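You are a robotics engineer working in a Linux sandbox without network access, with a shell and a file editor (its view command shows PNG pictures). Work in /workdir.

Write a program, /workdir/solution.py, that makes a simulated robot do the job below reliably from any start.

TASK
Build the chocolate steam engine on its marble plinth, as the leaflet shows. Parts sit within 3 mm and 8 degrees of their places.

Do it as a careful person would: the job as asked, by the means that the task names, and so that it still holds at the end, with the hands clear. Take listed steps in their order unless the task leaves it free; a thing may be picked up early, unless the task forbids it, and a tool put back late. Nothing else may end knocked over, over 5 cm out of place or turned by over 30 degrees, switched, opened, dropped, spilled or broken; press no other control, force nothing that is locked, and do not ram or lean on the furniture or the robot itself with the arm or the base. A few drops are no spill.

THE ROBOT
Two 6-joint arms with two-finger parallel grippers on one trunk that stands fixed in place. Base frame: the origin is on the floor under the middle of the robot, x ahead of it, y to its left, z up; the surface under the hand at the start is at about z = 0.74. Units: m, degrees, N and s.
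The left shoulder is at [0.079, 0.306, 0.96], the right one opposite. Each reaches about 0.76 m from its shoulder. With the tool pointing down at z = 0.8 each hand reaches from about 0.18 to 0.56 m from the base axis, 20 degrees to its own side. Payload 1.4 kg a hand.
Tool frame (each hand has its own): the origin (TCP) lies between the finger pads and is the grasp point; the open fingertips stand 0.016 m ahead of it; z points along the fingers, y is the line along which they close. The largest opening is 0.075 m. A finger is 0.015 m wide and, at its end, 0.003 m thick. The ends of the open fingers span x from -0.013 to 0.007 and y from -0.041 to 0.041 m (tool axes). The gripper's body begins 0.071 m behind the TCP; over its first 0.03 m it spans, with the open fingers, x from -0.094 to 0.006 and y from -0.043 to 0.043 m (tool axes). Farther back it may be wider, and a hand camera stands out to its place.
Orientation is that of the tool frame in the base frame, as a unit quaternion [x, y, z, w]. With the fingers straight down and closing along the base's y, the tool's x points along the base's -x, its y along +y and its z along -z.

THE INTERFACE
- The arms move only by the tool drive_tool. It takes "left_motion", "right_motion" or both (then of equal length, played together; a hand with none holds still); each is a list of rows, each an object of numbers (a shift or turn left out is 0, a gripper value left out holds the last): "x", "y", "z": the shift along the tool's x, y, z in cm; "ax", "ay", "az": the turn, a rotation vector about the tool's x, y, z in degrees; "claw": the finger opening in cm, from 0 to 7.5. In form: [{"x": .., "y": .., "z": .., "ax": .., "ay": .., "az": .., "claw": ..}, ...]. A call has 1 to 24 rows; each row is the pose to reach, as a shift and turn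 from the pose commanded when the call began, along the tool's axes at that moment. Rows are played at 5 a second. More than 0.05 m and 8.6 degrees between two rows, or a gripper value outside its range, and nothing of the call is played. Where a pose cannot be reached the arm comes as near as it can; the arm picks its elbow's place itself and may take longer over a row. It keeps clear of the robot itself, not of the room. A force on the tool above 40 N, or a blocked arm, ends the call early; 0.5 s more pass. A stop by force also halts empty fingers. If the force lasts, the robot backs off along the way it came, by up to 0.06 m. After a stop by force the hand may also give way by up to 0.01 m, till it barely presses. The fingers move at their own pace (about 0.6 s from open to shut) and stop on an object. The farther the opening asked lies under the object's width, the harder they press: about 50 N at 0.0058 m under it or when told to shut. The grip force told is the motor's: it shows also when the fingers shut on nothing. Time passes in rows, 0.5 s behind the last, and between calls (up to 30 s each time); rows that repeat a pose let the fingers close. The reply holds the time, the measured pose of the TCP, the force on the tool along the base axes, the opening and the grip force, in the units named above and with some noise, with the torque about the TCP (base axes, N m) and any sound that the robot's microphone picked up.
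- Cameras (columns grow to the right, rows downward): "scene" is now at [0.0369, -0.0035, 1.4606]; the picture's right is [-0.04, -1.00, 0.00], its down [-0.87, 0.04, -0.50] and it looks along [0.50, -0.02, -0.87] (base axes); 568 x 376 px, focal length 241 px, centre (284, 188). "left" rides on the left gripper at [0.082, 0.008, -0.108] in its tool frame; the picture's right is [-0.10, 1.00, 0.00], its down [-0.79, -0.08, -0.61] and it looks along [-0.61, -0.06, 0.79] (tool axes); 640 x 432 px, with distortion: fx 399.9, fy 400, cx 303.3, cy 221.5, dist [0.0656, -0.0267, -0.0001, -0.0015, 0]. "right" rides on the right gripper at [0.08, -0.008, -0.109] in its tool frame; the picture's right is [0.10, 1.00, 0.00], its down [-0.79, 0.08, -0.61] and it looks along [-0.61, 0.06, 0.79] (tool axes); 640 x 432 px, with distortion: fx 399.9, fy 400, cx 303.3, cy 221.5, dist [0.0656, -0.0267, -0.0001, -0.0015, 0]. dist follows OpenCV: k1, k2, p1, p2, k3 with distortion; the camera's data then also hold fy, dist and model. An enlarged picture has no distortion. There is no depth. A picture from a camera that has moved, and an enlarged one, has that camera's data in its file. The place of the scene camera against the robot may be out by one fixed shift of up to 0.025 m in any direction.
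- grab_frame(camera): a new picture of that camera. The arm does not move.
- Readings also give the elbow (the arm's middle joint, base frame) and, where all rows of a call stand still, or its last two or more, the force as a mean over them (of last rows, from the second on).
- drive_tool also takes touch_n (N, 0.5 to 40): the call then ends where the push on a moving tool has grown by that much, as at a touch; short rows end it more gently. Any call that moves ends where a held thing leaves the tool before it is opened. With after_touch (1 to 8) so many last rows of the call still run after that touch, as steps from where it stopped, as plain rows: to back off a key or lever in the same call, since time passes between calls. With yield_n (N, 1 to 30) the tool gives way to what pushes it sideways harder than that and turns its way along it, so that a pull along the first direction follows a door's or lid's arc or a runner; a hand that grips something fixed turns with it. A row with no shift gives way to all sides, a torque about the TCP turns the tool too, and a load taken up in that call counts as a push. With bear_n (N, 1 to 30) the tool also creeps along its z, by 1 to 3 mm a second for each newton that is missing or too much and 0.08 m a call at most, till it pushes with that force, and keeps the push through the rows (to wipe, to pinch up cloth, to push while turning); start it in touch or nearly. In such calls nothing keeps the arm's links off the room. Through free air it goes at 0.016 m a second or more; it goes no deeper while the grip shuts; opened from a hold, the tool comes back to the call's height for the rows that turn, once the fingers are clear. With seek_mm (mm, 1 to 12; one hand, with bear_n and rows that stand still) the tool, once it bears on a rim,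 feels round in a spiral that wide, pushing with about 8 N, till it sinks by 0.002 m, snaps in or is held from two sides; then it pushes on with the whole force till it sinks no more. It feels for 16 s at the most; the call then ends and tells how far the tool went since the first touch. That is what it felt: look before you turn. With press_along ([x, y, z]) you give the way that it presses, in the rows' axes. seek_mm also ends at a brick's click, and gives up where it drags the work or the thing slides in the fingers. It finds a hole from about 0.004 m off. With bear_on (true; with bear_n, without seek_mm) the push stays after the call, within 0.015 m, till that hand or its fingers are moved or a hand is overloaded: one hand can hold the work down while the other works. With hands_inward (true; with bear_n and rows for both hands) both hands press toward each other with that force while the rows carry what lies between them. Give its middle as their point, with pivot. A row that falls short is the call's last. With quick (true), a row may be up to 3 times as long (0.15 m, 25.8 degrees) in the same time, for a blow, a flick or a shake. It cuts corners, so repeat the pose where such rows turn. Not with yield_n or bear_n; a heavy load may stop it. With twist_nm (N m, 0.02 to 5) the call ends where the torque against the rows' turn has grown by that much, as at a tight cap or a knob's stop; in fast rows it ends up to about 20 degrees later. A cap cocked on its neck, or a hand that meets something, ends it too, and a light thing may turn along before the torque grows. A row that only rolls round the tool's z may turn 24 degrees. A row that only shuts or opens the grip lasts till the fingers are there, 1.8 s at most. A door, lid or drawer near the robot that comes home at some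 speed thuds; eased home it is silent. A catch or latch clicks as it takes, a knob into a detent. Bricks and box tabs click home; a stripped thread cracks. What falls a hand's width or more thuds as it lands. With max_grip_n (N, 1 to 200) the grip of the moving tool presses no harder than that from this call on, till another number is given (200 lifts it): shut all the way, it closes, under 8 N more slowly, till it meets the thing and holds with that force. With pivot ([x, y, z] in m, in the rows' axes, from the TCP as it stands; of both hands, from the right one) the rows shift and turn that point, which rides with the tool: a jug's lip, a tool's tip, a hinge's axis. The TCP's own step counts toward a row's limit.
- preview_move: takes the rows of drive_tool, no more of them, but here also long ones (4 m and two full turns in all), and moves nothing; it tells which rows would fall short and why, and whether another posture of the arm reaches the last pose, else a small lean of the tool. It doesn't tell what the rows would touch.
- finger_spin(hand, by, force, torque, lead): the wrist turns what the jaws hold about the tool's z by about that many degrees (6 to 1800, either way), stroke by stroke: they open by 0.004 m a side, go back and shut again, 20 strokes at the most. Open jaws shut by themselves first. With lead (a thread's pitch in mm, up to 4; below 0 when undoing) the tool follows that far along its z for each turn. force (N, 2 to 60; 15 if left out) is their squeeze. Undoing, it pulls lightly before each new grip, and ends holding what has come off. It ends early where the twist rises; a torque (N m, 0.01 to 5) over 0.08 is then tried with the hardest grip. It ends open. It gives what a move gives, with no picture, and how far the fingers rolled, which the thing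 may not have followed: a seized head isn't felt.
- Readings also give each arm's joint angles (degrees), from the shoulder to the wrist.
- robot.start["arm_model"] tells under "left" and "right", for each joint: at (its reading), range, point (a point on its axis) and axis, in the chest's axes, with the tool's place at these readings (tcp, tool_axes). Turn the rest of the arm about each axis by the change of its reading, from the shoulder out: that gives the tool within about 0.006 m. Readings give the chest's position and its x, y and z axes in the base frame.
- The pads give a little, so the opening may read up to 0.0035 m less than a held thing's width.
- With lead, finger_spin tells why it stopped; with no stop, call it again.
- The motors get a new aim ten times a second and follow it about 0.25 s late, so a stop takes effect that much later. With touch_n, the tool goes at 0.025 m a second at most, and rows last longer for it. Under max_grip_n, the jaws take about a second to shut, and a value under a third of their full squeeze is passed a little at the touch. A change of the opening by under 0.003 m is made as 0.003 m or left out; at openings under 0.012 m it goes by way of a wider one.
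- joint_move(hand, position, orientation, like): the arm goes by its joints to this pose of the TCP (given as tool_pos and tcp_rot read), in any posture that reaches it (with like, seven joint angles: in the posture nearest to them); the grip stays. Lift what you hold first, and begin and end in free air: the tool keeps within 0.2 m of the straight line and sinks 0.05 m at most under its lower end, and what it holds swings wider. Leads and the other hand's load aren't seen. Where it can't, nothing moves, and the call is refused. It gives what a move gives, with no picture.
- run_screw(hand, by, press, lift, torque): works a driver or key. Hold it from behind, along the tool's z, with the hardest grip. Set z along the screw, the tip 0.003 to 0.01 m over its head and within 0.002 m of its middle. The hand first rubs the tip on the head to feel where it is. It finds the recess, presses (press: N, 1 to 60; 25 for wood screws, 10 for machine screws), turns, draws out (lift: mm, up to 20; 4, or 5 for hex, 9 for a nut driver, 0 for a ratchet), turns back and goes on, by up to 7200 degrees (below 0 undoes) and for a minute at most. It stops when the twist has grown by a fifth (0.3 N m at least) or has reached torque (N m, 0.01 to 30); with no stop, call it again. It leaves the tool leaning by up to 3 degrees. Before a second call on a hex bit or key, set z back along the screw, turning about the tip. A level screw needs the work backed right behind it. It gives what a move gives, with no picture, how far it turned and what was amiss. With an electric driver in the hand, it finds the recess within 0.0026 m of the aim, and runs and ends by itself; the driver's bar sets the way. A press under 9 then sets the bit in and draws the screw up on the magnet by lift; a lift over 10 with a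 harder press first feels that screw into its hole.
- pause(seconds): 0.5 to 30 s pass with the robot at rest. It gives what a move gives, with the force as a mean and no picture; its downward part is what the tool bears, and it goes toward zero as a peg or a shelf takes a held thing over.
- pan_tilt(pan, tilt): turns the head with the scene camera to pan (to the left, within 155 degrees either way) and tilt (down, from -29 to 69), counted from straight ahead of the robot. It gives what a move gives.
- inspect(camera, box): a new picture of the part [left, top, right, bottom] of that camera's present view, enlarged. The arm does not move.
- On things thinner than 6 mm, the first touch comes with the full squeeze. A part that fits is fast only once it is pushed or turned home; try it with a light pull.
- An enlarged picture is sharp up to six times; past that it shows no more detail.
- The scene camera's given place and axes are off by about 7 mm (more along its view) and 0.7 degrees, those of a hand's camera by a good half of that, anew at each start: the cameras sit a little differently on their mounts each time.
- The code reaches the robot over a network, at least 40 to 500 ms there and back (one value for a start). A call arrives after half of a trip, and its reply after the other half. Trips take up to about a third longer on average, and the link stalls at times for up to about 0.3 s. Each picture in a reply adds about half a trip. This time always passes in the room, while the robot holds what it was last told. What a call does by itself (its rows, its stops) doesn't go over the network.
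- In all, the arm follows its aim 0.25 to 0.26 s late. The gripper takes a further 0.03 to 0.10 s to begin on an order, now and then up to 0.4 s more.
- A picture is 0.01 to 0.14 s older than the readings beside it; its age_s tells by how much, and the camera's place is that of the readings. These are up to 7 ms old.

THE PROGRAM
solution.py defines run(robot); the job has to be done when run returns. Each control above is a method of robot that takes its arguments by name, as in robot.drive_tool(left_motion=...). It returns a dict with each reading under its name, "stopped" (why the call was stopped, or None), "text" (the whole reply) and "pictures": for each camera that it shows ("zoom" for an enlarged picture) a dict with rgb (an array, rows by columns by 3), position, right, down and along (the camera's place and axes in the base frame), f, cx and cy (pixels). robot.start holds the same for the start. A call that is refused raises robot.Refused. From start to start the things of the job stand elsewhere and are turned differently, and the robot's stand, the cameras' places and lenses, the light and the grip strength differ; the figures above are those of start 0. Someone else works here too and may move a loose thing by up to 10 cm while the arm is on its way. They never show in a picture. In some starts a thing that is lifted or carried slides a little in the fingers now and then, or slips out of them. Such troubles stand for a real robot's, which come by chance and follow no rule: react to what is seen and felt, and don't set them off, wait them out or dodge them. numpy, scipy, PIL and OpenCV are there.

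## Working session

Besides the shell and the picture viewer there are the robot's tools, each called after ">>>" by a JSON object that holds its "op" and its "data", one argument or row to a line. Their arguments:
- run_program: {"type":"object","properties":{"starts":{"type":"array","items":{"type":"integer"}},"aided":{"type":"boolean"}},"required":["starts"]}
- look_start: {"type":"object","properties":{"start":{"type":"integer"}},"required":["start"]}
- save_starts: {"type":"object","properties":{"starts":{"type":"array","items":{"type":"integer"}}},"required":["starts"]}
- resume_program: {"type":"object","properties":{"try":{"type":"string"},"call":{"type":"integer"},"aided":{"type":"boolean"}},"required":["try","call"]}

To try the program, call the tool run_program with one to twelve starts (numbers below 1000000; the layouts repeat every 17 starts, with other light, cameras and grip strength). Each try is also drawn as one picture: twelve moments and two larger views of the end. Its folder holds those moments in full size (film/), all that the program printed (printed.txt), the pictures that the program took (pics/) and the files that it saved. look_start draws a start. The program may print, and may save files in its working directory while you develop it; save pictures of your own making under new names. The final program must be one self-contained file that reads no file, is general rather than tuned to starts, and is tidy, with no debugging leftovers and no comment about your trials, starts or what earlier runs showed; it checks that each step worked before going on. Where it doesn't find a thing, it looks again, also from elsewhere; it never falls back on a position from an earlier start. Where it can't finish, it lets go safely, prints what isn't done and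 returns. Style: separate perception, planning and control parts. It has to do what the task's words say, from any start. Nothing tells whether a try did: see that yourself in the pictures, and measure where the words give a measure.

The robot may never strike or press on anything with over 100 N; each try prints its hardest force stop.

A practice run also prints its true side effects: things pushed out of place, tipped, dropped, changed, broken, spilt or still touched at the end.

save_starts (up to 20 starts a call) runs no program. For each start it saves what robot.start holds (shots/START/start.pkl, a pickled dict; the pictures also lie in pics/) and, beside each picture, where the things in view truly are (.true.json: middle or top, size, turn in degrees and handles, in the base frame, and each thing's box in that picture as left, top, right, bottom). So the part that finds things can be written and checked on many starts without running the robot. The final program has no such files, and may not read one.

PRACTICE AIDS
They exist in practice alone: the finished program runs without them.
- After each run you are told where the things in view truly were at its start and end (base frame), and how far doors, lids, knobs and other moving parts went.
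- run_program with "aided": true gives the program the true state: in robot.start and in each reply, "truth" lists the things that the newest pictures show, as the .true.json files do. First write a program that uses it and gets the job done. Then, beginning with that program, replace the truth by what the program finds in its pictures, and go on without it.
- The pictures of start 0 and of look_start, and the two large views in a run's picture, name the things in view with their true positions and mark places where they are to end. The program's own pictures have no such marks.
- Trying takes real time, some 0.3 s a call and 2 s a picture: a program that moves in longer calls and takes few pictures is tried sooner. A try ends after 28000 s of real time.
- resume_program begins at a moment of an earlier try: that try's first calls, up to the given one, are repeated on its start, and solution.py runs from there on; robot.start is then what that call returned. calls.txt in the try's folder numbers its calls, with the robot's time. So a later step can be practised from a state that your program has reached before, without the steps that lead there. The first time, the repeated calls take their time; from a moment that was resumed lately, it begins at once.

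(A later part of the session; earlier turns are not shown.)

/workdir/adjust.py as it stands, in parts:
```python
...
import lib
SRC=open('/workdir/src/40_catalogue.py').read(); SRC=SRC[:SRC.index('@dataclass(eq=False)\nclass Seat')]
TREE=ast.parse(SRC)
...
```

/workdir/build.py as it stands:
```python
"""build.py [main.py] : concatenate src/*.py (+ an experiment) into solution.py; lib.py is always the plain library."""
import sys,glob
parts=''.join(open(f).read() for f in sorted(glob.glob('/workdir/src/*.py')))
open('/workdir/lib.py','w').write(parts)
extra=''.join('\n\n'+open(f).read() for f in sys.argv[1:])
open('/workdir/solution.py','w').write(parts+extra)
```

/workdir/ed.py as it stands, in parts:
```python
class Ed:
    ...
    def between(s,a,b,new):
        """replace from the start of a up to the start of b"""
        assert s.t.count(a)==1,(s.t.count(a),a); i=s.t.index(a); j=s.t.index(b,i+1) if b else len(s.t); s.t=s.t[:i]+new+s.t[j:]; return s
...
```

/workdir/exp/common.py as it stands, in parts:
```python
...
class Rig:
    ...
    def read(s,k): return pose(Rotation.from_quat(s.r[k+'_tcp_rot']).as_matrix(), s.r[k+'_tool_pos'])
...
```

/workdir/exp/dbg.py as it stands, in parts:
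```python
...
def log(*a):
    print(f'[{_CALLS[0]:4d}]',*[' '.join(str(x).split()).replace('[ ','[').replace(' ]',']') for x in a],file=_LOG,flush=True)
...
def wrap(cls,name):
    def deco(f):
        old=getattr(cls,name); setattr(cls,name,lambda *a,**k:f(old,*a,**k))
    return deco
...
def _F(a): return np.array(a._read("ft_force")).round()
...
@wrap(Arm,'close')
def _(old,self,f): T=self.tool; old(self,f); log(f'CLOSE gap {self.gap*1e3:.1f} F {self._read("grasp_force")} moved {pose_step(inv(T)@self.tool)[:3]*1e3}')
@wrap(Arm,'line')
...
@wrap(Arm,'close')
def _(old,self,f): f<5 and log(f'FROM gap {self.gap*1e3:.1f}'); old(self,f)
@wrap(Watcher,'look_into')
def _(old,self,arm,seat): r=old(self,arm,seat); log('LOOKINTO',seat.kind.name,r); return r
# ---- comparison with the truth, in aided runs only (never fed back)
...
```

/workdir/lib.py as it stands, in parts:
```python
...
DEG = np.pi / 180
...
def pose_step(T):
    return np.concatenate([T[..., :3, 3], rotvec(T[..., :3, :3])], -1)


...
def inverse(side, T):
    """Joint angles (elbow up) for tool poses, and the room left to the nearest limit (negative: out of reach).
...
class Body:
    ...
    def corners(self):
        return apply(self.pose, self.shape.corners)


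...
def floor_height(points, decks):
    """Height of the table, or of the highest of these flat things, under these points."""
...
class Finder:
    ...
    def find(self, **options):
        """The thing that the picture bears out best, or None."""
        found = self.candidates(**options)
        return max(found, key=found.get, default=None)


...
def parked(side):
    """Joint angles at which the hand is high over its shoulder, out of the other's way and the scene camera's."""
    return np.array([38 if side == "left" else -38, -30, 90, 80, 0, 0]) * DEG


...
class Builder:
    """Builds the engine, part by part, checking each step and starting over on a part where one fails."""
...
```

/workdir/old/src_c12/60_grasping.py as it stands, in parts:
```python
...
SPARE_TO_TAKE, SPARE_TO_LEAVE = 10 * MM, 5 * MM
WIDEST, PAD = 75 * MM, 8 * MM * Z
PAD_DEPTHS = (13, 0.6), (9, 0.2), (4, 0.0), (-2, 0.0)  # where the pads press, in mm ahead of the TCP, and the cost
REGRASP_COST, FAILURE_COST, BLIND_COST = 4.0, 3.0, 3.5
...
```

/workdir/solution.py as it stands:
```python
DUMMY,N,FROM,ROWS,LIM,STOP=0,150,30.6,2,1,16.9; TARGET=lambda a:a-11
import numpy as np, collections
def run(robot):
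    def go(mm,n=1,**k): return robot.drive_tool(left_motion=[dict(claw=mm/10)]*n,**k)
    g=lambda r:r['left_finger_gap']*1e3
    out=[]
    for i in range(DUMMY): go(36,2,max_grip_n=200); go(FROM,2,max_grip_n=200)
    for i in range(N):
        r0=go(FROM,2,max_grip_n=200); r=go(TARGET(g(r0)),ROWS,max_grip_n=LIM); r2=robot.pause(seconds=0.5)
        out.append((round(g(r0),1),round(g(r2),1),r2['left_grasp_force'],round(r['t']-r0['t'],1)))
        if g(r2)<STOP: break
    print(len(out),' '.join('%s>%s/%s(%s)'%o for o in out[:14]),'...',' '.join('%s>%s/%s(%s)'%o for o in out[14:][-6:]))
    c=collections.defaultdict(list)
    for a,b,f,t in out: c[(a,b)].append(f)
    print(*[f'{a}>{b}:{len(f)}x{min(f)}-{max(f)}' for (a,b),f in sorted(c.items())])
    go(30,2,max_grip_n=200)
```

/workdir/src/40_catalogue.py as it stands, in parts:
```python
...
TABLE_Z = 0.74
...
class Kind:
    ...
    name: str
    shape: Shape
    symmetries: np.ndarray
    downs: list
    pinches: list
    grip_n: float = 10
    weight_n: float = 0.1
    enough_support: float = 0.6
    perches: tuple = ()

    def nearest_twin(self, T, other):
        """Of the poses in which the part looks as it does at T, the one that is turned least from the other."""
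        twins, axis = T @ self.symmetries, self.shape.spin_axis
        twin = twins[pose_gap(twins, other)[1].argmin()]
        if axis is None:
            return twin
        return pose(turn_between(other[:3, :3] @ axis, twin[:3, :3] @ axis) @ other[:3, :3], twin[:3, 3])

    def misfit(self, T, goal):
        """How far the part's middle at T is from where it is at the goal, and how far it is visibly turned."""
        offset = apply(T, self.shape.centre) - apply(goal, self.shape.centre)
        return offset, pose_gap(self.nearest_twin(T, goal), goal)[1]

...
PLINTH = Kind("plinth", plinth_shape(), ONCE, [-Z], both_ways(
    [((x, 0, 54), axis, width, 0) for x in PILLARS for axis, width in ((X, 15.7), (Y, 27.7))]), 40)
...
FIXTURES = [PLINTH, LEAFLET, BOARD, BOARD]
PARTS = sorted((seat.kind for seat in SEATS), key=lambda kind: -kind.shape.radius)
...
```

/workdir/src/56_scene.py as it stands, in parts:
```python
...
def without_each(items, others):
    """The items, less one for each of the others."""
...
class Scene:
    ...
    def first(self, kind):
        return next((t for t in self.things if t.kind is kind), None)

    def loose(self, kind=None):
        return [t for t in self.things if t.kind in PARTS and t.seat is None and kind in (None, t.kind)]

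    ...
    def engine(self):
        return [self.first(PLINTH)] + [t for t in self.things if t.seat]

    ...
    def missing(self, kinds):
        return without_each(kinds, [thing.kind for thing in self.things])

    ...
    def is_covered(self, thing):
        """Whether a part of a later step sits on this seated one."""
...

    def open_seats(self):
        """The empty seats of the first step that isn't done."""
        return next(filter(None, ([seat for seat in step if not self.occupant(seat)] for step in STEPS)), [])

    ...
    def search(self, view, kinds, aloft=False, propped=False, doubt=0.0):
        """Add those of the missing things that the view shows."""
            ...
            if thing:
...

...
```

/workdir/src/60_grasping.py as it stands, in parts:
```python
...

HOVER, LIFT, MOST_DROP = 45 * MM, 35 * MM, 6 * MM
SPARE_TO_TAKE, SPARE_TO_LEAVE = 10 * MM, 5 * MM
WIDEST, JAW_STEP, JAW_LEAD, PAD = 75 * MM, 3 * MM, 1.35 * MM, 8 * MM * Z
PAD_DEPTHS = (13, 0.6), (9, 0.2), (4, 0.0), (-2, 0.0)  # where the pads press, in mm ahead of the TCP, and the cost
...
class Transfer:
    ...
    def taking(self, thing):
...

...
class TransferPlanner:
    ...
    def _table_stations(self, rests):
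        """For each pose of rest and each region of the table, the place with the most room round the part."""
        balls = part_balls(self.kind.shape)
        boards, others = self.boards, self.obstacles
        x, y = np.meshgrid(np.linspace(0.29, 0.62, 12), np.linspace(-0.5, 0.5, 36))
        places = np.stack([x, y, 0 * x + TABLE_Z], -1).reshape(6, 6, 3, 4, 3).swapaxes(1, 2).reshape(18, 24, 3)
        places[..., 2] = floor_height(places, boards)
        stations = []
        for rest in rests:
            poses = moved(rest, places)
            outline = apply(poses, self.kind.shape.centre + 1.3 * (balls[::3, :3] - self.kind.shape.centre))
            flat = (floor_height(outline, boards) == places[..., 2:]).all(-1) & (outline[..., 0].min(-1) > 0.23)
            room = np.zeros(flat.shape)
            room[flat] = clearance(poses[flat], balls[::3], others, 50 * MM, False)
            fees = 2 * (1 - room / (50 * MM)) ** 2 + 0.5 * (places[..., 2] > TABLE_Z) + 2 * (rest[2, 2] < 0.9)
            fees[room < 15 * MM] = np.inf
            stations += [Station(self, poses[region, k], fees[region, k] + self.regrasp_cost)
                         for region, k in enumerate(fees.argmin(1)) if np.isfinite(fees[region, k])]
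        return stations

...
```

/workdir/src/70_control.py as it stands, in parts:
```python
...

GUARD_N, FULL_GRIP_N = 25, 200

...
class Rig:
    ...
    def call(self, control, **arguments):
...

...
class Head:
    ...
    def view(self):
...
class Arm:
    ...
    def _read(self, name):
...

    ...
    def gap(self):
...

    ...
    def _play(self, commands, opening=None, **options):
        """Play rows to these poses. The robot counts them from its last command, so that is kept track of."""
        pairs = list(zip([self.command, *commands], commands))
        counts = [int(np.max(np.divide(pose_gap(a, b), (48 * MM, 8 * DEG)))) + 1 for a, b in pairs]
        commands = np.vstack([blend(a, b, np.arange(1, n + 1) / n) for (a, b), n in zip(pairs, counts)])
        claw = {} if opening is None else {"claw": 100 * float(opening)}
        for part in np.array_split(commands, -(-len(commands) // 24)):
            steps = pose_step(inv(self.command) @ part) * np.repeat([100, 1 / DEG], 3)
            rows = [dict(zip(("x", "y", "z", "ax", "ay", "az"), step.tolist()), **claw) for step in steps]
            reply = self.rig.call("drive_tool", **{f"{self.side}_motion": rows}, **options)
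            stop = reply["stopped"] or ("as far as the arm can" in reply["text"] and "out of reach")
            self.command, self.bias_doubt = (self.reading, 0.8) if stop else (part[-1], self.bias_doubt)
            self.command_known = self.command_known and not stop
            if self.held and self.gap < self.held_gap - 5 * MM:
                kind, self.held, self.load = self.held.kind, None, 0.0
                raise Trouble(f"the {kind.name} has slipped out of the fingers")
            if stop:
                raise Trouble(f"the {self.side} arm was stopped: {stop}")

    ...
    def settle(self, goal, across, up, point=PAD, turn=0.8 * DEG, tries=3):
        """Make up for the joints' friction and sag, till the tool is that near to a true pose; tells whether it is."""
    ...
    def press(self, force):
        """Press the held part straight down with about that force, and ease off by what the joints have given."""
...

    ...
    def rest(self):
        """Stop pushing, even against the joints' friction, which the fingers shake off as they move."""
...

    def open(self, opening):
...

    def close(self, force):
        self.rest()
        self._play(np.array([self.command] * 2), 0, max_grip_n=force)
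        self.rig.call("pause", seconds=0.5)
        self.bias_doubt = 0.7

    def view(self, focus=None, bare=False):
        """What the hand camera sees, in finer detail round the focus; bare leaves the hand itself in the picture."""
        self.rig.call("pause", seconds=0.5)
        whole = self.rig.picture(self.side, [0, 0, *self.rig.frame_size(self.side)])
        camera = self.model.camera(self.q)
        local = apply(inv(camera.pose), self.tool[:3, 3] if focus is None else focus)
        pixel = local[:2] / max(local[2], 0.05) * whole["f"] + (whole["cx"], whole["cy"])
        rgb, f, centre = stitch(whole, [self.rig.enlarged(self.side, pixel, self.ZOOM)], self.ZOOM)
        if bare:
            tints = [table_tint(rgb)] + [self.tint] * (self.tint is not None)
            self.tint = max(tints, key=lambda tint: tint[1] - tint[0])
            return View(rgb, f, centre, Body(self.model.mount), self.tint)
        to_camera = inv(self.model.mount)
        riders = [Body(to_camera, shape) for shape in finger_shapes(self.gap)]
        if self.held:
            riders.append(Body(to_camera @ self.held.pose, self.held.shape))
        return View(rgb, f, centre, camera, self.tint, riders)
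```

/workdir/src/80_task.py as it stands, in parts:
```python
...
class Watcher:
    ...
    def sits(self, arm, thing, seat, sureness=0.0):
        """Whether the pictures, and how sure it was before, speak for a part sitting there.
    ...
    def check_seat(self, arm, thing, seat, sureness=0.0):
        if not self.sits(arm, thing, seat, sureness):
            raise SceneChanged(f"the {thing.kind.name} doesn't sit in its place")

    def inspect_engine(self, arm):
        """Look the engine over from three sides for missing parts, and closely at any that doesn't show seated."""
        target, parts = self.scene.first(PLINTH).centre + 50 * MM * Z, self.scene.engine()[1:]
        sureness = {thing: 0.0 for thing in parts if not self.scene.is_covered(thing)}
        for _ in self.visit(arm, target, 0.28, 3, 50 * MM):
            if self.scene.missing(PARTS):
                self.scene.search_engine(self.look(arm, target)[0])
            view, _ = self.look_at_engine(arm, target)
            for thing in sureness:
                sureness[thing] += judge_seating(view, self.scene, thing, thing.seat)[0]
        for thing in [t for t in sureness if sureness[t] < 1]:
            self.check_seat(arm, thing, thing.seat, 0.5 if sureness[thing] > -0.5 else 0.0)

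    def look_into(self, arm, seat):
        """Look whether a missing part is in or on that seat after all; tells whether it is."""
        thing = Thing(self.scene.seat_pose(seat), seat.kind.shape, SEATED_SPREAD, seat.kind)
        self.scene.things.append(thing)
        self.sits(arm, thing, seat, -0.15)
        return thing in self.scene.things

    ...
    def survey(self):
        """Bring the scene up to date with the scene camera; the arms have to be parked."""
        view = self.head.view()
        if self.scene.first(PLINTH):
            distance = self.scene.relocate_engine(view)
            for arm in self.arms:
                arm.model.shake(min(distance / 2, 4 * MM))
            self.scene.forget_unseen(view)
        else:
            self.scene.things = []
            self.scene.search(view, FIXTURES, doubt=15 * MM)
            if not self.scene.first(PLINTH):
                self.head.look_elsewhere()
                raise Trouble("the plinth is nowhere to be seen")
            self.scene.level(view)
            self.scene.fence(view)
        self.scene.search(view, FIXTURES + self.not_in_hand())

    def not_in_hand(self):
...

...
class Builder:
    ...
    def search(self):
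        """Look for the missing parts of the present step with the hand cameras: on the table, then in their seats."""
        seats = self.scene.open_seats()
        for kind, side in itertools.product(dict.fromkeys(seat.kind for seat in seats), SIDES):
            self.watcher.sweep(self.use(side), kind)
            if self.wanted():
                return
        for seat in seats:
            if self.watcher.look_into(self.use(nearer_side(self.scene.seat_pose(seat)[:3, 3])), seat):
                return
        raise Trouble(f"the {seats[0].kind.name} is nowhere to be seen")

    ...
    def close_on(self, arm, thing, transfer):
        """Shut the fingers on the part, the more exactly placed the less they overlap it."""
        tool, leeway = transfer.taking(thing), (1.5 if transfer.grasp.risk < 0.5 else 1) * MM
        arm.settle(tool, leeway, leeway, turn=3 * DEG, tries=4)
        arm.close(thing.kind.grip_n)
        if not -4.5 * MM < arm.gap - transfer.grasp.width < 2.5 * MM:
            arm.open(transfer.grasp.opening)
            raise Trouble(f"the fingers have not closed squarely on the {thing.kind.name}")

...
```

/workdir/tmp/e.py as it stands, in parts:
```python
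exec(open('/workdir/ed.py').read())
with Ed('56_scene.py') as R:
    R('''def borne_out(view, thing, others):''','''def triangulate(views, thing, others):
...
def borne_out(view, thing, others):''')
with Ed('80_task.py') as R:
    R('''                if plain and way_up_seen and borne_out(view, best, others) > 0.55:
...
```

View /workdir/tmp/b.png

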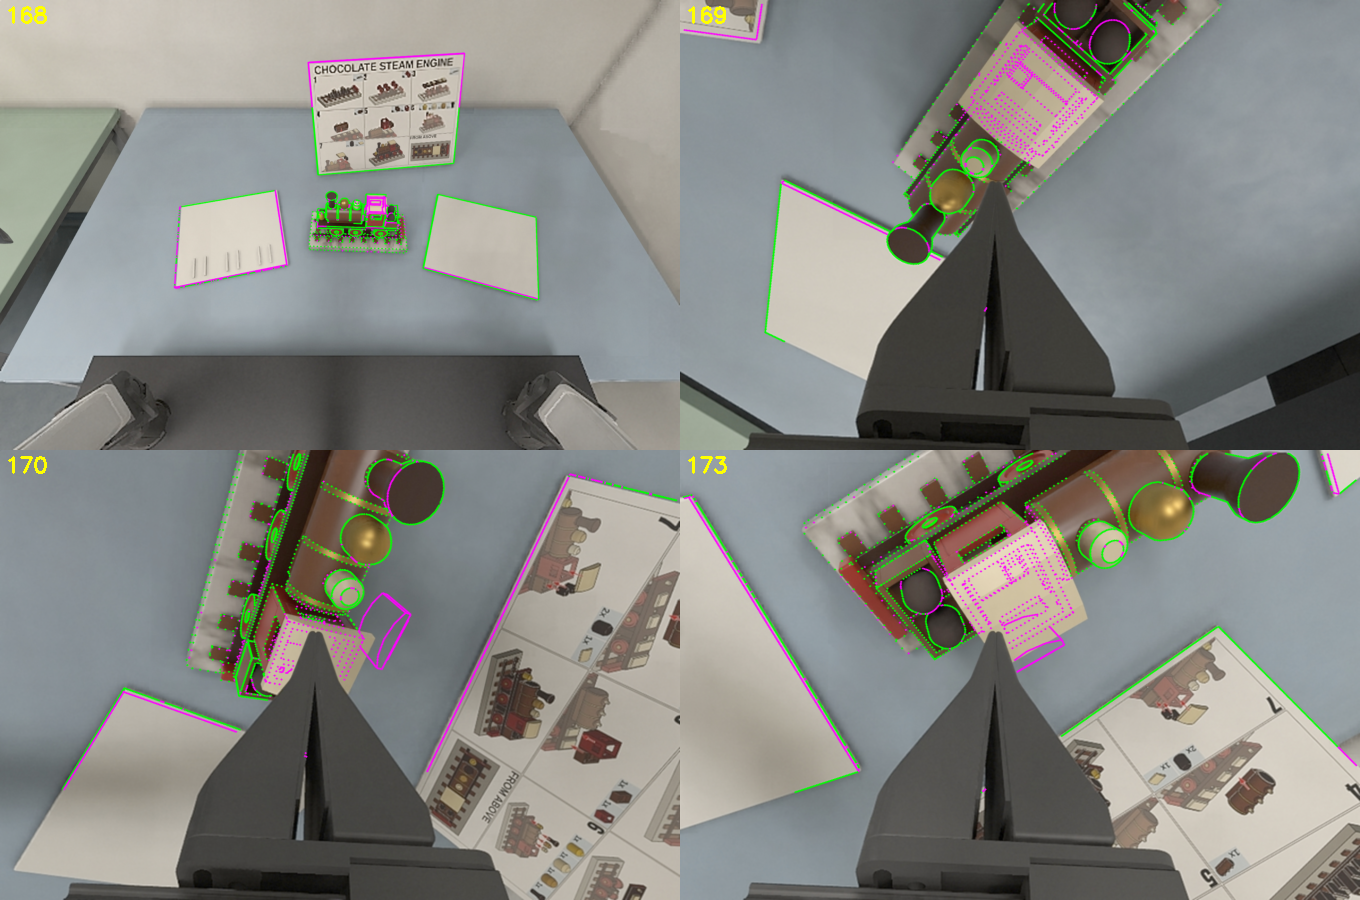

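```bash
cd /workdir && cp -r src old/src_c16 && python3 - <<'E'
exec(open('/workdir/ed.py').read())
with Ed('70_control.py') as R:
    R("GUARD_N, FULL_GRIP_N = 25, 200","GUARD_N, FULL_GRIP_N, LEAST_GRIP_N = 25, 200, 0.8")
    R("""            if self.held and self.gap < self.held_gap - 5 * MM:
""","""            if self.held and (self.gap < self.held_gap - 5 * MM or "left the tool" in str(stop)):
""")
    R.between("    def close(self, force):","    def view(self, focus",'''    def close(self, force, stop=0.0):
        """Shut the fingers with at most that force, and no farther than to that gap."""
        self.rest()
        self._play(np.array([self.command] * 2), stop, max_grip_n=force)
        self.rig.call("pause", seconds=0.5)
        self.bias_doubt = 0.7

    def pinch(self, force, width):
        """Close on a soft part, which one step of the jaws too many would crush; tells whether they hold it.

        They are told to stop just inside its width and, if that is not enough, start again to end 1 mm deeper.
        """
        self.close(force, self.gap - JAW_STEP * int((self.gap - width + MOST_SQUEEZE) / JAW_STEP))
        for _ in range(4):
            if self._read("grasp_force") < LEAST_GRIP_N and self.gap > width - JAW_STEP:
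                self._play(np.array([self.command] * 2), self.gap + 2 * JAW_STEP - 1 * MM, max_grip_n=FULL_GRIP_N)
                self.close(force, self.gap - 2 * JAW_STEP)
        return self._read("grasp_force") > LEAST_GRIP_N / 2

''')
with Ed('60_grasping.py') as R:
    R("WIDEST, JAW_STEP, JAW_LEAD, PAD = 75 * MM, 3 * MM, 1.35 * MM, 8 * MM * Z","WIDEST, PAD = 75 * MM, 8 * MM * Z\nJAW_STEP, JAW_LEAD, MOST_SQUEEZE = 3 * MM, 1.35 * MM, 2.2 * MM")
    R("""            fees[room < 15 * MM] = np.inf
""","""            fees += 1.5 * np.maximum((ROLLING_ROOM - places[..., 0] + NEAREST) / (130 * MM), 0) ** 2
            fees[room < 15 * MM] = np.inf
""")
    R('''"""For each pose of rest and each region of the table, the place with the most room round the part."""''','''"""For each pose of rest and each region of the table, the place farthest from other things and the edge."""''')
    R("HOVER, LIFT, MOST_DROP = 45 * MM, 35 * MM, 6 * MM","HOVER, LIFT, MOST_DROP, ROLLING_ROOM = 45 * MM, 35 * MM, 6 * MM, 210 * MM")
with Ed('40_catalogue.py') as R:
    R("""    perches: tuple = ()

""","""    perches: tuple = ()

    @property
    def soft(self):
        return self.grip_n < 3

""")
with Ed('56_scene.py') as R:
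    R('''    def open_seats(self):
''','''    def in_line_with_engine(self, thing, eye):
        """Whether what seems, from there, to be this thing on the table might as well lie on top of the engine."""
        top, sight = max(t.corners[:, 2].max() for t in self.engine()) + 30 * MM, np.linspace(thing.centre, eye, 100)
        return floor_height(sight[sight[:, 2] < top], [self.first(PLINTH)]).max(initial=0) > TABLE_Z

    def open_seats(self):
''')
with Ed('80_task.py') as R:
    R("""        arm.close(thing.kind.grip_n)
        if not -4.5 * MM < arm.gap - transfer.grasp.width < 2.5 * MM:
""","""        holds = arm.pinch(force, width) if thing.kind.soft else arm.close(force)
        if not (holds and -4.5 * MM < arm.gap - width < 2.5 * MM):
""")
    R("""        tool, leeway = transfer.taking(thing), (1.5 if transfer.grasp.risk < 0.5 else 1) * MM
        arm.settle(tool, leeway, leeway, turn=3 * DEG, tries=4)
""","""        force, width, leeway = thing.kind.grip_n, transfer.grasp.width, (1.5 if transfer.grasp.risk < 0.5 else 1) * MM
        arm.settle(transfer.taking(thing), leeway, leeway, turn=3 * DEG, tries=4)
""")
    R("""        for thing in [t for t in sureness if sureness[t] < 1]:
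""","""        for seat in self.scene.open_seats():
            if seat.kind in self.scene.missing(PARTS):
                self.look_into(arm, seat, -0.5)
        for thing in [t for t in sureness if sureness[t] < 1 and not self.scene.is_covered(t)]:
""")
    R("def look_into(self, arm, seat):","def look_into(self, arm, seat, sureness):")
    R("self.sits(arm, thing, seat, -0.15)","self.sits(arm, thing, seat, sureness)")
    R("[:3, 3])), seat):","[:3, 3])), seat, -0.15):")
    R('''        """Bring the scene up to date with the scene camera; the arms have to be parked."""
''','''        """Bring the scene up to date with the scene camera; the arms have to be parked.

        Parts that turn up in line with the engine are left for the hand cameras to find.
        """
''')
    R("""        self.scene.search(view, FIXTURES + self.not_in_hand())
""","""        known = list(self.scene.things)
        self.scene.search(view, FIXTURES + self.not_in_hand())
        for thing in without_each(self.scene.loose(), known):
            if self.scene.in_line_with_engine(thing, view.eye):
                self.scene.things.remove(thing)
""")
with Ed('70_control.py') as R:
    R('''        """Shut the fingers with at most that force, and no farther than to that gap."""''','''        """Shut the fingers with at most that force, and no farther than to that gap; tells whether they press."""''')
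    R("""        self.bias_doubt = 0.7

    def pinch""","""        self.bias_doubt = 0.7
        return self._read("grasp_force") >= LEAST_GRIP_N

    def pinch""")
    R.between("        self.close(force, self.gap - JAW_STEP * int(","    def view(self, focus",'''        steps = int((self.gap - width + MOST_SQUEEZE) / JAW_STEP)
        for _ in range(5):
            if self.close(force, self.gap - steps * JAW_STEP):
                return True
            if self.gap < width - JAW_STEP:
                break
            steps = 2
            self._play(np.array([self.command] * 2), self.gap + steps * JAW_STEP - 1 * MM, max_grip_n=FULL_GRIP_N)
        return False

''')
t=open('exp/dbg.py').read()
t=t.replace("""def _(old,self,f): T=self.tool; old(self,f); log(f'CLOSE gap {self.gap*1e3:.1f} F {self._read("grasp_force")} moved {pose_step(inv(T)@self.tool)[:3]*1e3}')""","""def _(old,self,*a): T=self.tool; r=old(self,*a); log(f'CLOSE gap {self.gap*1e3:.1f} F {self._read("grasp_force")} moved {pose_step(inv(T)@self.tool)[:3]*1e3}'); return r""")
t=t.replace("def _(old,self,f): f<5 and log(f'FROM gap {self.gap*1e3:.1f}'); old(self,f)","def _(old,self,f,*a): f<5 and log(f'FROM gap {self.gap*1e3:.1f}'); return old(self,f,*a)")
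t=t.replace("def _(old,self,arm,seat): r=old(self,arm,seat); log('LOOKINTO'","def _(old,self,arm,seat,s): r=old(self,arm,seat,s); log('LOOKINTO'")
open('exp/dbg.py','w').write(t)
E
. ./L.sh; L 048_start106 975 1130 | grep -v " look" | cut -c1-200 | head -70; cat src/20_kinematics.py
```

```text
[ 976] CLOSE gap 18.1 F 4.1 moved [-0.3 0.5 -0.3]
[ 980] PLAN truffle in hand -> l cost 3.3/0 w20 seat11 (643,149,853) 30v yaw-72 0s
[ 995] PLAN truffle in hand -> l cost 6.4/0 w20 seat11 (643,149,853) 30v yaw-72 0s
[1006] PLAN truffle in hand -> l cost 13.5/0 w20 table (411,360,763) 30v yaw-121 4s
[1048] SEATED True lamp [0.6 -0.1 0.] 0.1
[1048] PLAN truffle (551,-255,746) 2^ yaw0 -> r cost 16.8/0 w20 table (291,-157,761) 5v yaw-165 from (550,-255,767) 3v yaw-75 4s
[1067] CLOSE gap 18.1 F 4.4 moved [-0.1 -1.1 -1.6]
[1071] PLAN truffle in hand -> r cost 16.1/0 w20 table (291,-157,761) 5v yaw-150 3s
[1090] PLAN truffle (290,-157,739) 1^ yaw-75 -> l cost 11.6/2 w20 seat11 (640,154,851) 45v yaw124 from (286,-150,765) 45v yaw121 1s
[1109] CLOSE gap 18.2 F 3.3 moved [-0.2 -0.2 -0.1]
[1113] PLAN truffle in hand -> l cost 7.2/0 w20 seat11 (638,152,853) 44v yaw139 0s



# ======================================================================================
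# Arm kinematics
# ======================================================================================

SIDES = ("left", "right")
ARM_BASE = {"left": np.array([0.06, 0.3, 0.96]), "right": np.array([0.06, -0.3, 0.96])}
SHOULDER_OUT, UPPER_ARM, FOREARM, WRIST_LINK = 0.02, 0.264, np.array([0.245, 0, 0.06]), 0.074
WRIST_TO_TCP = np.array([0.044, 0, 0.1663])
TOOL_AT_ZERO = np.array([[0, 0, 1], [0, 1, 0], [-1, 0, 0]], float)
# base yaw, shoulder, elbow, wrist pitch, wrist yaw, roll
JOINT_LOW = np.array([-140, -88, -90, -88, -88, -118]) * DEG
JOINT_HIGH = np.array([140, 118, 175, 88, 88, 118]) * DEG
BENT_ELBOW = 19.5 * DEG  # any straighter, and the joints' friction reads as a large force
BENDING = np.array([0, -0.489, 1, -0.511, 0, 0])  # how the joints turn as a nearly straight arm bends


def nearer_side(point):
    return min(SIDES, key=lambda side: np.linalg.norm(point - ARM_BASE[side]))


def joint_limits(margin):
    """The least and greatest joint angles that keep this margin from the stops, and twice it from a straight elbow."""
    return np.where(np.arange(6) == 2, BENT_ELBOW + 2 * margin, JOINT_LOW + margin), JOINT_HIGH - margin


def within_limits(q, margin):
    """Joint angles brought within these limits; an elbow that is too straight is bent with the hand kept in place."""
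    low, high = joint_limits(margin)
    return np.clip(q + np.maximum(low[2] - q[..., 2:3], 0) * BENDING, low, high)


def arm_chain(side, q):
    """Shoulder, elbow, wrist and hand centre (..., 4, 3) and the tool pose at joint angles q."""
    q = np.asarray(q, float)
    shape = q.shape[:-1]
    q = q.reshape(-1, 6)
    base = rot(q[:, :1] * Z)
    upper = base @ rot(q[:, 1:2] * Y)
    fore = upper @ rot((q[:, 2:3] - np.pi / 2) * Y)
    link = fore @ rot(q[:, 3:4] * Y)
    tool = link @ rot(q[:, 4:5] * Z) @ rot(q[:, 5:6] * X) @ TOOL_AT_ZERO
    steps = [ARM_BASE[side] + base @ X * SHOULDER_OUT, upper @ Z * UPPER_ARM, fore @ FOREARM, link @ X * WRIST_LINK]
    points = np.cumsum(np.stack(steps, 1), 1)
    return points.reshape(shape + (4, 3)), pose(tool, points[:, 3] + tool @ WRIST_TO_TCP).reshape(shape + (4, 4))


def forward(side, q):
    return arm_chain(side, q)[1]


def inverse(side, T):
    """Joint angles (elbow up) for tool poses, and the room left to the nearest limit (negative: out of reach).

    Each millimetre left to the arm's full stretch counts as a degree of room.
    """
    shape = T.shape[:-2]
    T = T.reshape(-1, 4, 4)
    centre = T[:, :3, 3] - T[:, :3, :3] @ WRIST_TO_TCP - ARM_BASE[side]
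    yaw = np.arctan2(centre[:, 1], centre[:, 0])
    M = rot(-yaw[:, None] * Z) @ T[:, :3, :3] @ TOOL_AT_ZERO.T
    pitch = np.arctan2(-M[:, 2, 0], M[:, 0, 0])
    out = np.hypot(centre[:, 0], centre[:, 1]) - SHOULDER_OUT - WRIST_LINK * np.cos(pitch)
    up = centre[:, 2] + WRIST_LINK * np.sin(pitch)
    fore, crank = np.linalg.norm(FOREARM), np.arctan2(FOREARM[2], FOREARM[0])
    cos_bend = (out ** 2 + up ** 2 - UPPER_ARM ** 2 - fore ** 2) / (2 * UPPER_ARM * fore)
    bend = np.arccos(np.clip(cos_bend, -1, np.cos(4 * DEG)))
    shoulder = np.arctan2(out, up) - np.arctan2(fore * np.sin(bend), UPPER_ARM + fore * np.cos(bend))
    elbow = bend + crank
    wrist = (pitch - shoulder - elbow + 1.5 * np.pi) % (2 * np.pi) - np.pi
    q = np.stack([yaw, shoulder, elbow, wrist, np.arcsin(np.clip(M[:, 1, 0], -1, 1)),
                  np.arctan2(-M[:, 1, 2], M[:, 1, 1])], -1)
    stretch_left = (UPPER_ARM + fore - np.hypot(out, up)) / MM * DEG
    room = np.minimum(np.minimum(q - JOINT_LOW, JOINT_HIGH - q).min(-1), stretch_left)
    return q.reshape(shape + (6,)), room.reshape(shape)
```

```bash
cd /workdir && sed -n '/^\[ 976\]/,/^\[1048\]/p' runs/048_start106/log.txt | cut -c1-190 | grep -v "verdict" | head -70; sed -n '/^\[1109\]/,$p' runs/048_start106/log.txt | cut -c1-190 | grep -v " look\|verdict" | head -60;  grep -h "SITE" runs/048*/log.txt; cat src/64_sliding.py
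```

```text
[ 976] CLOSE gap 18.1 F 4.1 moved [-0.3 0.5 -0.3]
[ 977] line miss [-0.2 0. -0.4] 0.2 F=[-0. -1. -1.]
[ 980] look167 d=0.8mm 0.1deg sup 0.79  held 0.85/81 [-0.2 -0.3 0.9 -0.8 0.1 -0.4]
[ 980] PLAN truffle in hand -> l cost 3.3/0 w20 seat11 (643,149,853) 30v yaw-72 0s
[ 984] travel l q=[-5 68 27 68 -26 -115] miss [2.9 0.4 1.3] 0.7
[ 987] look168 d=4.1mm 0.3deg sup 0.84  held 0.78/76 [-0.1 -0.3 -0.1 0. 0.1 0.]
[ 987] NARROW [2. 0. 0.] 30 9
[ 989] line miss [1.1 -0.9 9.7] 0.6 F=[-0. 1. -0.]
[ 992] STOP stopped in row 4 (left hand): the force on the tool passed its limit at 40 N (the readings are from after the stop); the commanded pose is now the measured one []
[ 992] TROUBLE the left arm was stopped: stopped in row 4 (left hand): the force on the tool passed its limit at 40 N (the readings are from after the stop); the commanded pose is now the me
[ 994] line miss [8.9 -1. 10.8] 1.9 F=[-14. 0. -4.]
[ 995] PLAN truffle in hand -> l cost 6.4/0 w20 seat11 (643,149,853) 30v yaw-72 0s
[ 998] travel l q=[-5 71 23 69 -26 -114] miss [0.8 -0.3 -3.6] 0.3
[1001] look169 d=4.2mm 0.0deg sup 0.84  held 0.84/77 [-0.2 -0.2 -1.5 -0.5 -0.2 -0.3]
[1001] NARROW [1.4 1.4 0.] 30 9
[1002] STOP stopped in row 4 (left hand): the force on the tool changed by as much as was asked; the commanded pose now lies on the row's line, as far along as the tool got ["stopped in row 
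[1002] TROUBLE the left arm was stopped: stopped in row 4 (left hand): the force on the tool changed by as much as was asked; the commanded pose now lies on the row's line, as far along as t
[1003] STOP stopped in row 6 (left hand): the force on the tool passed its limit at 40 N (the readings are from after the stop); the commanded pose is now the measured one []
[1003] TROUBLE the left arm was stopped: stopped in row 6 (left hand): the force on the tool passed its limit at 40 N (the readings are from after the stop); the commanded pose is now the me
[1005] line miss [-0.7 0.3 26.9] 0.4 F=[-28. 1. -5.]
[1006] PLAN truffle in hand -> l cost 13.5/0 w20 table (411,360,763) 30v yaw-121 4s
[1007] travel l q=[22 55 77 69 -18 -32] miss [-0.8 0.5 0.8] 0.1
[1010] look170 d=2.0mm 0.2deg sup 0.92  held 0.86/78 [-1.1 0. -0.7 0.2 1. 0.1]
[1011] line miss [0.5 -0.3 -0.5] 0.3 F=[-0. 0. 0.]
[1014] look171 d=0.9mm 0.2deg sup 0.93  held 0.83/80 [0.4 0.1 -1.7 0.3 2.5 0.1]
[1015] line miss [0.2 0.5 -0.4] 0.1 F=[1. 1. -1.]
[1018] look172 d=1.0mm 0.2deg sup 0.92  held 0.81/79 [-0.2 -0. -0.1 0.1 0.9 0.]
[1019] line miss [0.8 -0. 0.2] 0.4 F=[-1. 0. -1.]
[1021] OPEN 29.0 gap 28.7 moved [0.6 0.4 0.2]
[1022] line miss [0.6 -0.7 -0.5] 0.4 F=[1. 0. -1.]
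[1025] look173 d=0.7mm 0.3deg sup 0.89  
[1025] identified truffle [-0.9 -0.3 -0.7] 2.0 views 1
[1025] INSPECT
[1027] travel l q=[-35 41 61 51 20 69] miss [-0.4 0.7 0.1] 0.2
[1030] look174 d=2.5mm 0.2deg sup 0.87  
[1032] travel l q=[-13 41 61 50 -18 -68] miss [0.9 0. 1.] 0.2
[1035] look175 d=2.6mm 0.3deg sup 0.92  
[1037] travel l q=[-26 18 136 -38 4 104] miss [1.8 0.3 0.9] 0.3
[1040] look176 d=2.5mm 0.5deg sup 0.90  
[1043] look177 d=0.1mm 0.0deg sup 0.87  
[1045] travel l q=[-30 44 64 39 0 -42] miss [0.1 0.3 0.2] 0.2
[1048] look178 d=1.1mm 0.1deg sup 0.87  
[1109] CLOSE gap 18.2 F 3.3 moved [-0.2 -0.2 -0.1]
[1110] line miss [-0.5 -0.2 -0.4] 0.2 F=[-1. 0. 0.]
[1113] PLAN truffle in hand -> l cost 7.2/0 w20 seat11 (638,152,853) 44v yaw139 0s
[1115] travel l q=[-12 47 60 30 -19 24] miss [2.1 0.1 1.3] 0.4
[1119] line miss [2.1 -0.4 -1.2] 0.3 F=[-1. 0. 0.]
[1120] settle True n=1 to [0.5 0.5 -0.4] 0.3
[1126] settle False n=3 to [0.4 0.7 -0.8] 0.2
[1130] line miss [0.5 -0.6 0.7] 0.1 F=[1. 1. 0.]
[1131] line miss [-0. 0.6 -0.5] 0.1 F=[0. -1. 1.]
[1134] LOWERED True [-0.4 -0.8 0.6] 0.1
[1136] OPEN 25.0 gap 25.2 moved [0. -0.3 0.6]
[1137] line miss [1.4 -0.2 2.8] 0.4 F=[0. -0. -0.]
[1140] SEATED True truffle [-1.1 -0.6 0.1] 0.4
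[1140] PLAN truffle (409,357,740) 2^ yaw165 -> l cost 11.3/2 w20 seat12 (660,142,852) 45v yaw139 from (401,353,766) 46v yaw-148 1s
[1141] travel l q=[0 6 155 -25 20 -22] miss [0.1 -0.1 -0.9] 0.2
[1144] identified truffle [2.3 -2.1 -1.8] 1.5 views 1
[1145] line miss [-1.1 0.4 -1.2] 0.2 F=[-1. -1. 1.]
[1149] line miss [-0.2 -0.1 -0.8] 0.3 F=[-2. -0. 1.]
[1154] settle True n=2 to [-0.3 -0.3 -0.5] 0.2
[1154] FROM gap 30.2
[1157] CLOSE gap 18.2 F 0.9 moved [0.1 0. 0.1]
[1158] line miss [-1.2 0.4 -0.6] 0.2 F=[1. -0. -3.]
[1161] PLAN truffle in hand -> l cost 7.6/0 w20 seat12 (660,141,852) 44v yaw139 0s
[1163] travel l q=[-12 55 46 36 -20 24] miss [-0. -0.5 -1.5] 0.3
[1167] line miss [1.7 -0.1 2.4] 0.4 F=[1. -1. 1.]
[1170] settle False n=3 to [1. 0.3 1.4] 0.0
[1174] GAPCHANGE drive_tool 18.2 15.8 4.6
[1174] line miss [0.9 -1. 0.9] 0.3 F=[1. -0. -0.]
[1175] line miss [-0.3 -0.2 -2.] 0.1 F=[1. -1. 1.]
[1178] LOWERED True [-0.1 -0.3 1.4] 0.3
[1180] OPEN 25.0 gap 25.0 moved [-0.3 -0. 0.]
[1181] line miss [1.1 -0.5 1.1] 0.5 F=[2. -0. -1.]
[1185] travel l q=[-6 58 39 57 -18 -68] miss [-0.8 -0. -0.8] 0.0
[1188] SEATED True truffle [-1. 1.1 -0.1] 0.1
[1188] PLAN roof (661,519,750) 0^ yaw147 -> l cost 5.2/1 w48 seat13 (635,106,874) 45v yaw154 from (659,516,764) 45v yaw-123 0s
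[1191] travel l q=[13 64 53 24 30 -33] miss [2.2 1.6 1.1] 0.4
[1194] identified roof [-1.1 7.6 -3.] 0.7 views 1
[1195] line miss [-0.4 0.7 -1.1] 0.3 F=[-2. -1. 0.]
[1199] line miss [0.6 -0.3 -0.9] 0.6 F=[-2. -1. 0.]
[1203] settle True n=1 to [-0.5 -1. -0.9] 0.3
[1206] CLOSE gap 47.5 F 7.9 moved [-0.7 -0.9 0.5]
[1207] line miss [1. 0.8 3.4] 0.6 F=[1. 0. -1.]
[1210] PLAN roof in hand -> l cost 4.2/0 w48 seat13 (635,105,874) 43v yaw154 0s
[1212] travel l q=[-18 48 61 26 -6 7] miss [1.5 0.4 0.1] 0.4
[1216] line miss [0.4 -2. -0.] 0.2 F=[1. -1. 0.]
[1218] settle True n=2 to [0.2 -0.5 -0.2] 0.3
[1222] settle True n=1 to [0.2 -0.4 -0.4] 0.2
[1227] line miss [-3.7 0.6 -7.] 1.2 F=[-1. 1. 1.]
[1228] PRESS -2.5 went [-0.1 0.7 -0.8] F=[2. -0. 3.]
[1232] LOWERED False [0.7 -4. 6.5] 2.8
[1233] line miss [-0.8 -0.7 -1.1] 0.2 F=[1. -0. -1.]
[1234] line miss [-1.6 -0.7 0.8] 0.2 F=[0. -0. -1.]
[1235] settle True n=1 to [0.3 0.3 1.4] 0.3
[1239] line miss [0.9 -1.4 -1.7] 0.4 F=[1. -1. 0.]
[1242] LOWERED True [0.3 0.6 1.5] 1.0
[1244] OPEN 57.5 gap 57.5 moved [-0.4 0.1 -0.3]
[1245] line miss [-0.7 -0.3 -1.2] 0.4 F=[1. -1. 0.]
[1248] SEATED True roof [0.1 -0.2 0.3] 0.3
[1248] INSPECT
[1250] travel l q=[-17 33 75 40 -10 -85] miss [-0.5 1.1 -0.9] 0.2
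[  46] SITE None 5s
[  45] SITE None 6s
[  45] SITE None 4s
[  46] SITE None 4s
[  46] SITE left cost 27.1 w16 [-23.3 -23.3] -21 19s
[  47] SITE None 5s
[  46] SITE None 5s
[  46] SITE left cost 0.7 w28 [-33. 0.] 21 54s


# ======================================================================================
# Planning: sliding things to where the arms can work on them
# ======================================================================================

STROKE, FINGERTIP = 45 * MM, np.array([2, 0, 15]) * MM
SITE_SHIFT, SITE_TURN, OVERSHOOT = 33 * MM, 21 * DEG, 1.3
EASY_SEATING, HOPELESS_SEATING = 4.0, 25.0


def stays_clear(thing, goals, others):
    """For each goal, whether the thing can slide there without meeting the others."""
    ways = np.array([blend(thing.pose, goal, np.linspace(0, 1, 7)) for goal in goals])
    room = clearance(moved(ways, 4 * MM * Z), part_balls(thing.shape), others, 3 * MM, False)
    return room.min(1) > room[:, 0] - 0.5 * MM


def is_precarious(thing, transfer):
    """Whether a low part lies so far out that taking it in this way might well push it out of reach."""
    return transfer.taking_cost > 7 and stakes(thing.pose) > 3 and thing.corners[:, 2].max() < TABLE_Z + 42 * MM


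def dragging_stroke(model, thing, others):
    """The tool pose at which the shut fingertips bear on a far part, and the shift that draws it in; or None."""
    outward = unit((thing.centre - ARM_BASE[model.side]) * (1, 1, 0))
    pulls = -STROKE * rot(np.array([0, 20, -20, 40, -40, 60, -60])[:, None] * DEG * Z) @ outward
    pull = pulls[stays_clear(thing, moved(thing.pose, pulls), others).argmax()]
    beyond, tilt, roll = np.reshape(np.meshgrid(np.linspace(-0.8, 0.4, 13), np.arange(30, 81, 5) * DEG,
                                                np.arange(-90, 91, 30) * DEG), (3, -1, 1))
    spots = thing.centre + beyond * ((thing.corners - thing.centre) @ outward).max() * outward
    tools = pose(hand_turns(np.arctan2(outward[1], outward[0]), tilt, roll), spots) @ shift(-FINGERTIP)
    lifts, balls = np.arange(thing.shape.radius, -10 * MM, -1 * MM)[:, None] * Z, hand_balls(0)
    touches = clearance(moved(tools, lifts[:, None]), balls[balls[:, 2] > 0], [thing], 1 * MM, False) < 0
    tools = moved(tools, lifts[touches.argmax(0)])
    sweep = moved(tools, np.array([0 * Z, 15 * MM * Z, pull / 2, pull])[:, None])
    room = model.joints(sweep, 1)[1].min(0)
    clear = clearance(sweep, balls, others, 10 * MM).min(0)
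    tips_only = touches.any(0) & (clearance(tools, balls, [thing], 1 * MM, False) > -1.5 * MM)
    fine = tips_only & (room > 1 * DEG) & (clear > 1 * MM)
    worth = 3 * beyond[:, 0] - tilt[:, 0] + clear / (10 * MM) + np.minimum(room / (8 * DEG), 1)
    return (tools[np.where(fine, worth, -np.inf).argmax()], pull) if fine.any() else None


def awkwardness(scene, models, T, seats):
    """For each of these seats, how much harder than is easy it would be to fill with the plinth at that pose."""
    site, costs = Scene(), []
    site.things = [t.at(T) if t.kind is PLINTH else t for t in scene.things if t.kind in FIXTURES]
    for seat in SEATS:
        part = Thing(site.seat_pose(seat), seat.kind.shape, None, seat.kind, seat)
        if seat in seats:
            costs.append(TransferPlanner(site, models, part, [seat]).seating_cost(HOPELESS_SEATING))
        site.things.append(part)
    return np.maximum(np.array(costs) - EASY_SEATING, 0)


def better_site(scene, models):
    """A slide of the bare plinth, by a little, that makes the engine much easier to build; None if there is none."""
    plinth = scene.first(PLINTH)
    present = awkwardness(scene, models, plinth.pose, SEATS)
    if present.sum() < 8:
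        return None
    shifts = np.vstack([0 * X, SITE_SHIFT * turns_about(Z, 8)[2:7, :3, 0]])
    turns = pose(rot(np.array([0, -SITE_TURN, SITE_TURN])[:, None] * Z))
    poses = moved(plinth.pose @ turns, shifts[:, None]).reshape(-1, 4, 4)[1:]
    farther = [blend(plinth.pose, T, 1.1) for T in poses]
    poses = poses[stays_clear(plinth, farther, scene.without(plinth) + scene.bounds)]
    worst = [SEATS[k] for k in np.argsort(-present)[:4]]
    poses = sorted(poses, key=lambda T: awkwardness(scene, models, T, worst).sum())[:4]
    fees = [awkwardness(scene, models, T, SEATS).sum() for T in poses]
    transfer = TransferPlanner(scene, models, plinth, []).plan_slide(poses, fees) if poses else None
    return transfer if transfer and transfer.cost < present.sum() - 3 else None
```

```bash
cd /workdir && sed -n 984,1006p runs/048_start106/calls.txt | cut -c1-330; ls runs/048_start106 | grep state09; sed -n 40,99p src/62_paths.py
```

```text
984 1531.9 s pause
985 1533.2 s pause
986 1533.5 s inspect
987 1533.8 s inspect
988 1536.6 s drive_tool
989 1538.3 s pause
990 1539.9 s drive_tool
991 1541.6 s pause
992 1543.4 s drive_tool
993 1545.4 s drive_tool
994 1547.2 s pause
995 1548.2 s joint_move
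996 1552.6 s drive_tool
997 1556.7 s drive_tool
998 1558.5 s pause
999 1559.7 s pause
1000 1559.9 s inspect
1001 1560.3 s inspect
1002 1562.5 s drive_tool
1003 1564.6 s drive_tool
1004 1566.7 s drive_tool
1005 1568.5 s pause
1006 1569.5 s joint_move
state0902.pkl
state0927.pkl
state0954.pkl
state0980.pkl
state0995.pkl

def clear_above(model, tool, balls, obstacles):
    """Joint readings that put the tool just high enough over that pose to be well clear, or as high as it reaches."""
    raised = moved(tool, (LIFT + np.arange(5)[:, None] * 12 * MM) * Z)
    q, room = model.joints(raised)
    reached = max(np.cumprod(room > 3 * DEG).sum(), 1)
    return q[clearance(raised[:reached], balls, obstacles, 20 * MM).argmax()]


def way_down(tool, balls, obstacles, lowest, margin=7 * MM):
    """The sideways offset that leaves most room to come down to that far over a tool pose.

    Also gives the height below which the way straight down is narrow.
    """
    heights = np.arange(lowest, LIFT + 50 * MM, 3 * MM)
    offsets = np.vstack([0 * X] + [reach * MM * turns_about(Z, 8)[:, :3, 0] for reach in (2, 4, 6)])
    lacking = margin - clearance(moved(tool, offsets[:, None] + heights[:, None] * Z), balls, obstacles, margin)
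    best = (np.sum(lacking ** 2, 1) + 0.3 * np.sum(offsets ** 2, 1)).argmin()
    return offsets[best], max(heights[lacking[0] > 0.5 * MM], default=0) + 3 * MM


def parting_gap(tool, width, obstacles):
    """The opening at which to leave a part of that width: as wide as the fingers have room for."""
    sweep = drawn_back(tool, np.linspace(0, HOVER, 6)[:, None])
    spares = SPARE_TO_LEAVE + np.array([0, 2, 4, 6, 9, 12]) * MM
    rooms = [clearance(sweep, hand_balls(width + spare), obstacles, 10 * MM).min() for spare in spares]
    return width + spares[np.argmax(np.minimum(rooms, spares / 2 - 0.5 * MM))]


def hand_turns(heading, tilt, roll):
    """Orientations of a tool that leans by tilt from pointing down, toward that heading, and is rolled about itself."""
    return rot(heading * Z) @ rot((np.pi / 2 - tilt) * Y) @ rot(roll * X) @ TOOL_AT_ZERO


def viewpoints(model, obstacles, target, distance, count, margin, blockers=()):
    """Joint readings at which the hand camera has the target above the fingers and not behind the blockers.

    They are as unlike each other, and the readings of the last look, as may be.
    """
    outward = np.arctan2(*(target - ARM_BASE[model.side])[1::-1])
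    angles = np.meshgrid(np.arange(-45, 46, 15), np.arange(-15, 61, 15), np.arange(-105, 106, 15))
    swing, tilt, roll = np.reshape(angles, (3, -1, 1)) * DEG
    R = hand_turns(outward + swing, tilt, roll)
    tools = pose(R, target - R @ apply(model.mount, distance * unit([0, -0.25, 1])))
    q, room = model.joints(tools, 1)
    sights = unit((tools @ model.mount)[:, :3, 3] - target)
    fine = np.flatnonzero((room > 10 * DEG) & (np.abs(q[:, 4]) < 50 * DEG) & (sights[:, 2] > 0.35))
    if len(fine):
        fine = fine[clearance(tools[fine], hand_balls(WIDEST)[::3], obstacles, margin) >= margin - 1e-9]
    if not len(fine):
        return viewpoints(model, obstacles, target, distance + 0.04, count, margin, blockers) if distance < 0.35 else []
    q, sights = q[fine], sights[fine]
    lines = shift(target + np.linspace(15 * MM, 120 * MM, 12)[:, None, None] * sights)
    worth = 2 * sights[:, 2] - 3 * (clearance(lines, np.zeros((1, 4)), blockers, 4 * MM, False).min(0) < 3 * MM)
    last_sight = unit((model.tool(model.last_q) @ model.mount)[:3, 3] - target)
    traits, chosen = np.hstack([q, 3 * sights]), [np.r_[model.last_q, 3 * last_sight]]
    for _ in range(count):
        novelty = np.linalg.norm(traits[:, None] - chosen, axis=-1).min(1)
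        chosen.append(traits[np.argmax(np.minimum(novelty, 2.5) + worth - 0.1 * np.abs(q[:, 4:]).sum(1))])
    return [trait[:6] for trait in chosen[1:]]
```

```bash
cd /workdir && cat > exp/joints.py <<'E'
@wrap(Arm,'_play')
def _(old,self,commands,*a,**k):
    try: return old(self,commands,*a,**k)
    finally:
        c=inverse(self.side,commands[-1]); log('   cmd q',c[0]/DEG,f'{c[1]/DEG:.1f}','got',self.q/DEG,'robot',np.array(self._read('joint angles')),'d',(self.reading-commands[-1])[:3,3]*1e3,'bias',self.bias*_U,'F',_F(self))
_adv=Builder.advance; _CNT=[0]
def _limited(self):
    _CNT[0]+=1
    if _CNT[0]>STEPS_LEFT: raise SystemExit
    _adv(self)
Builder.advance=_limited
STEPS_LEFT=2
E
echo /workdir/runs/048_start106/state0980.pkl > tmp/resume.txt; python3 build.py exp/dbg.py exp/resume.py exp/joints.py
```

```text
(no output)
```

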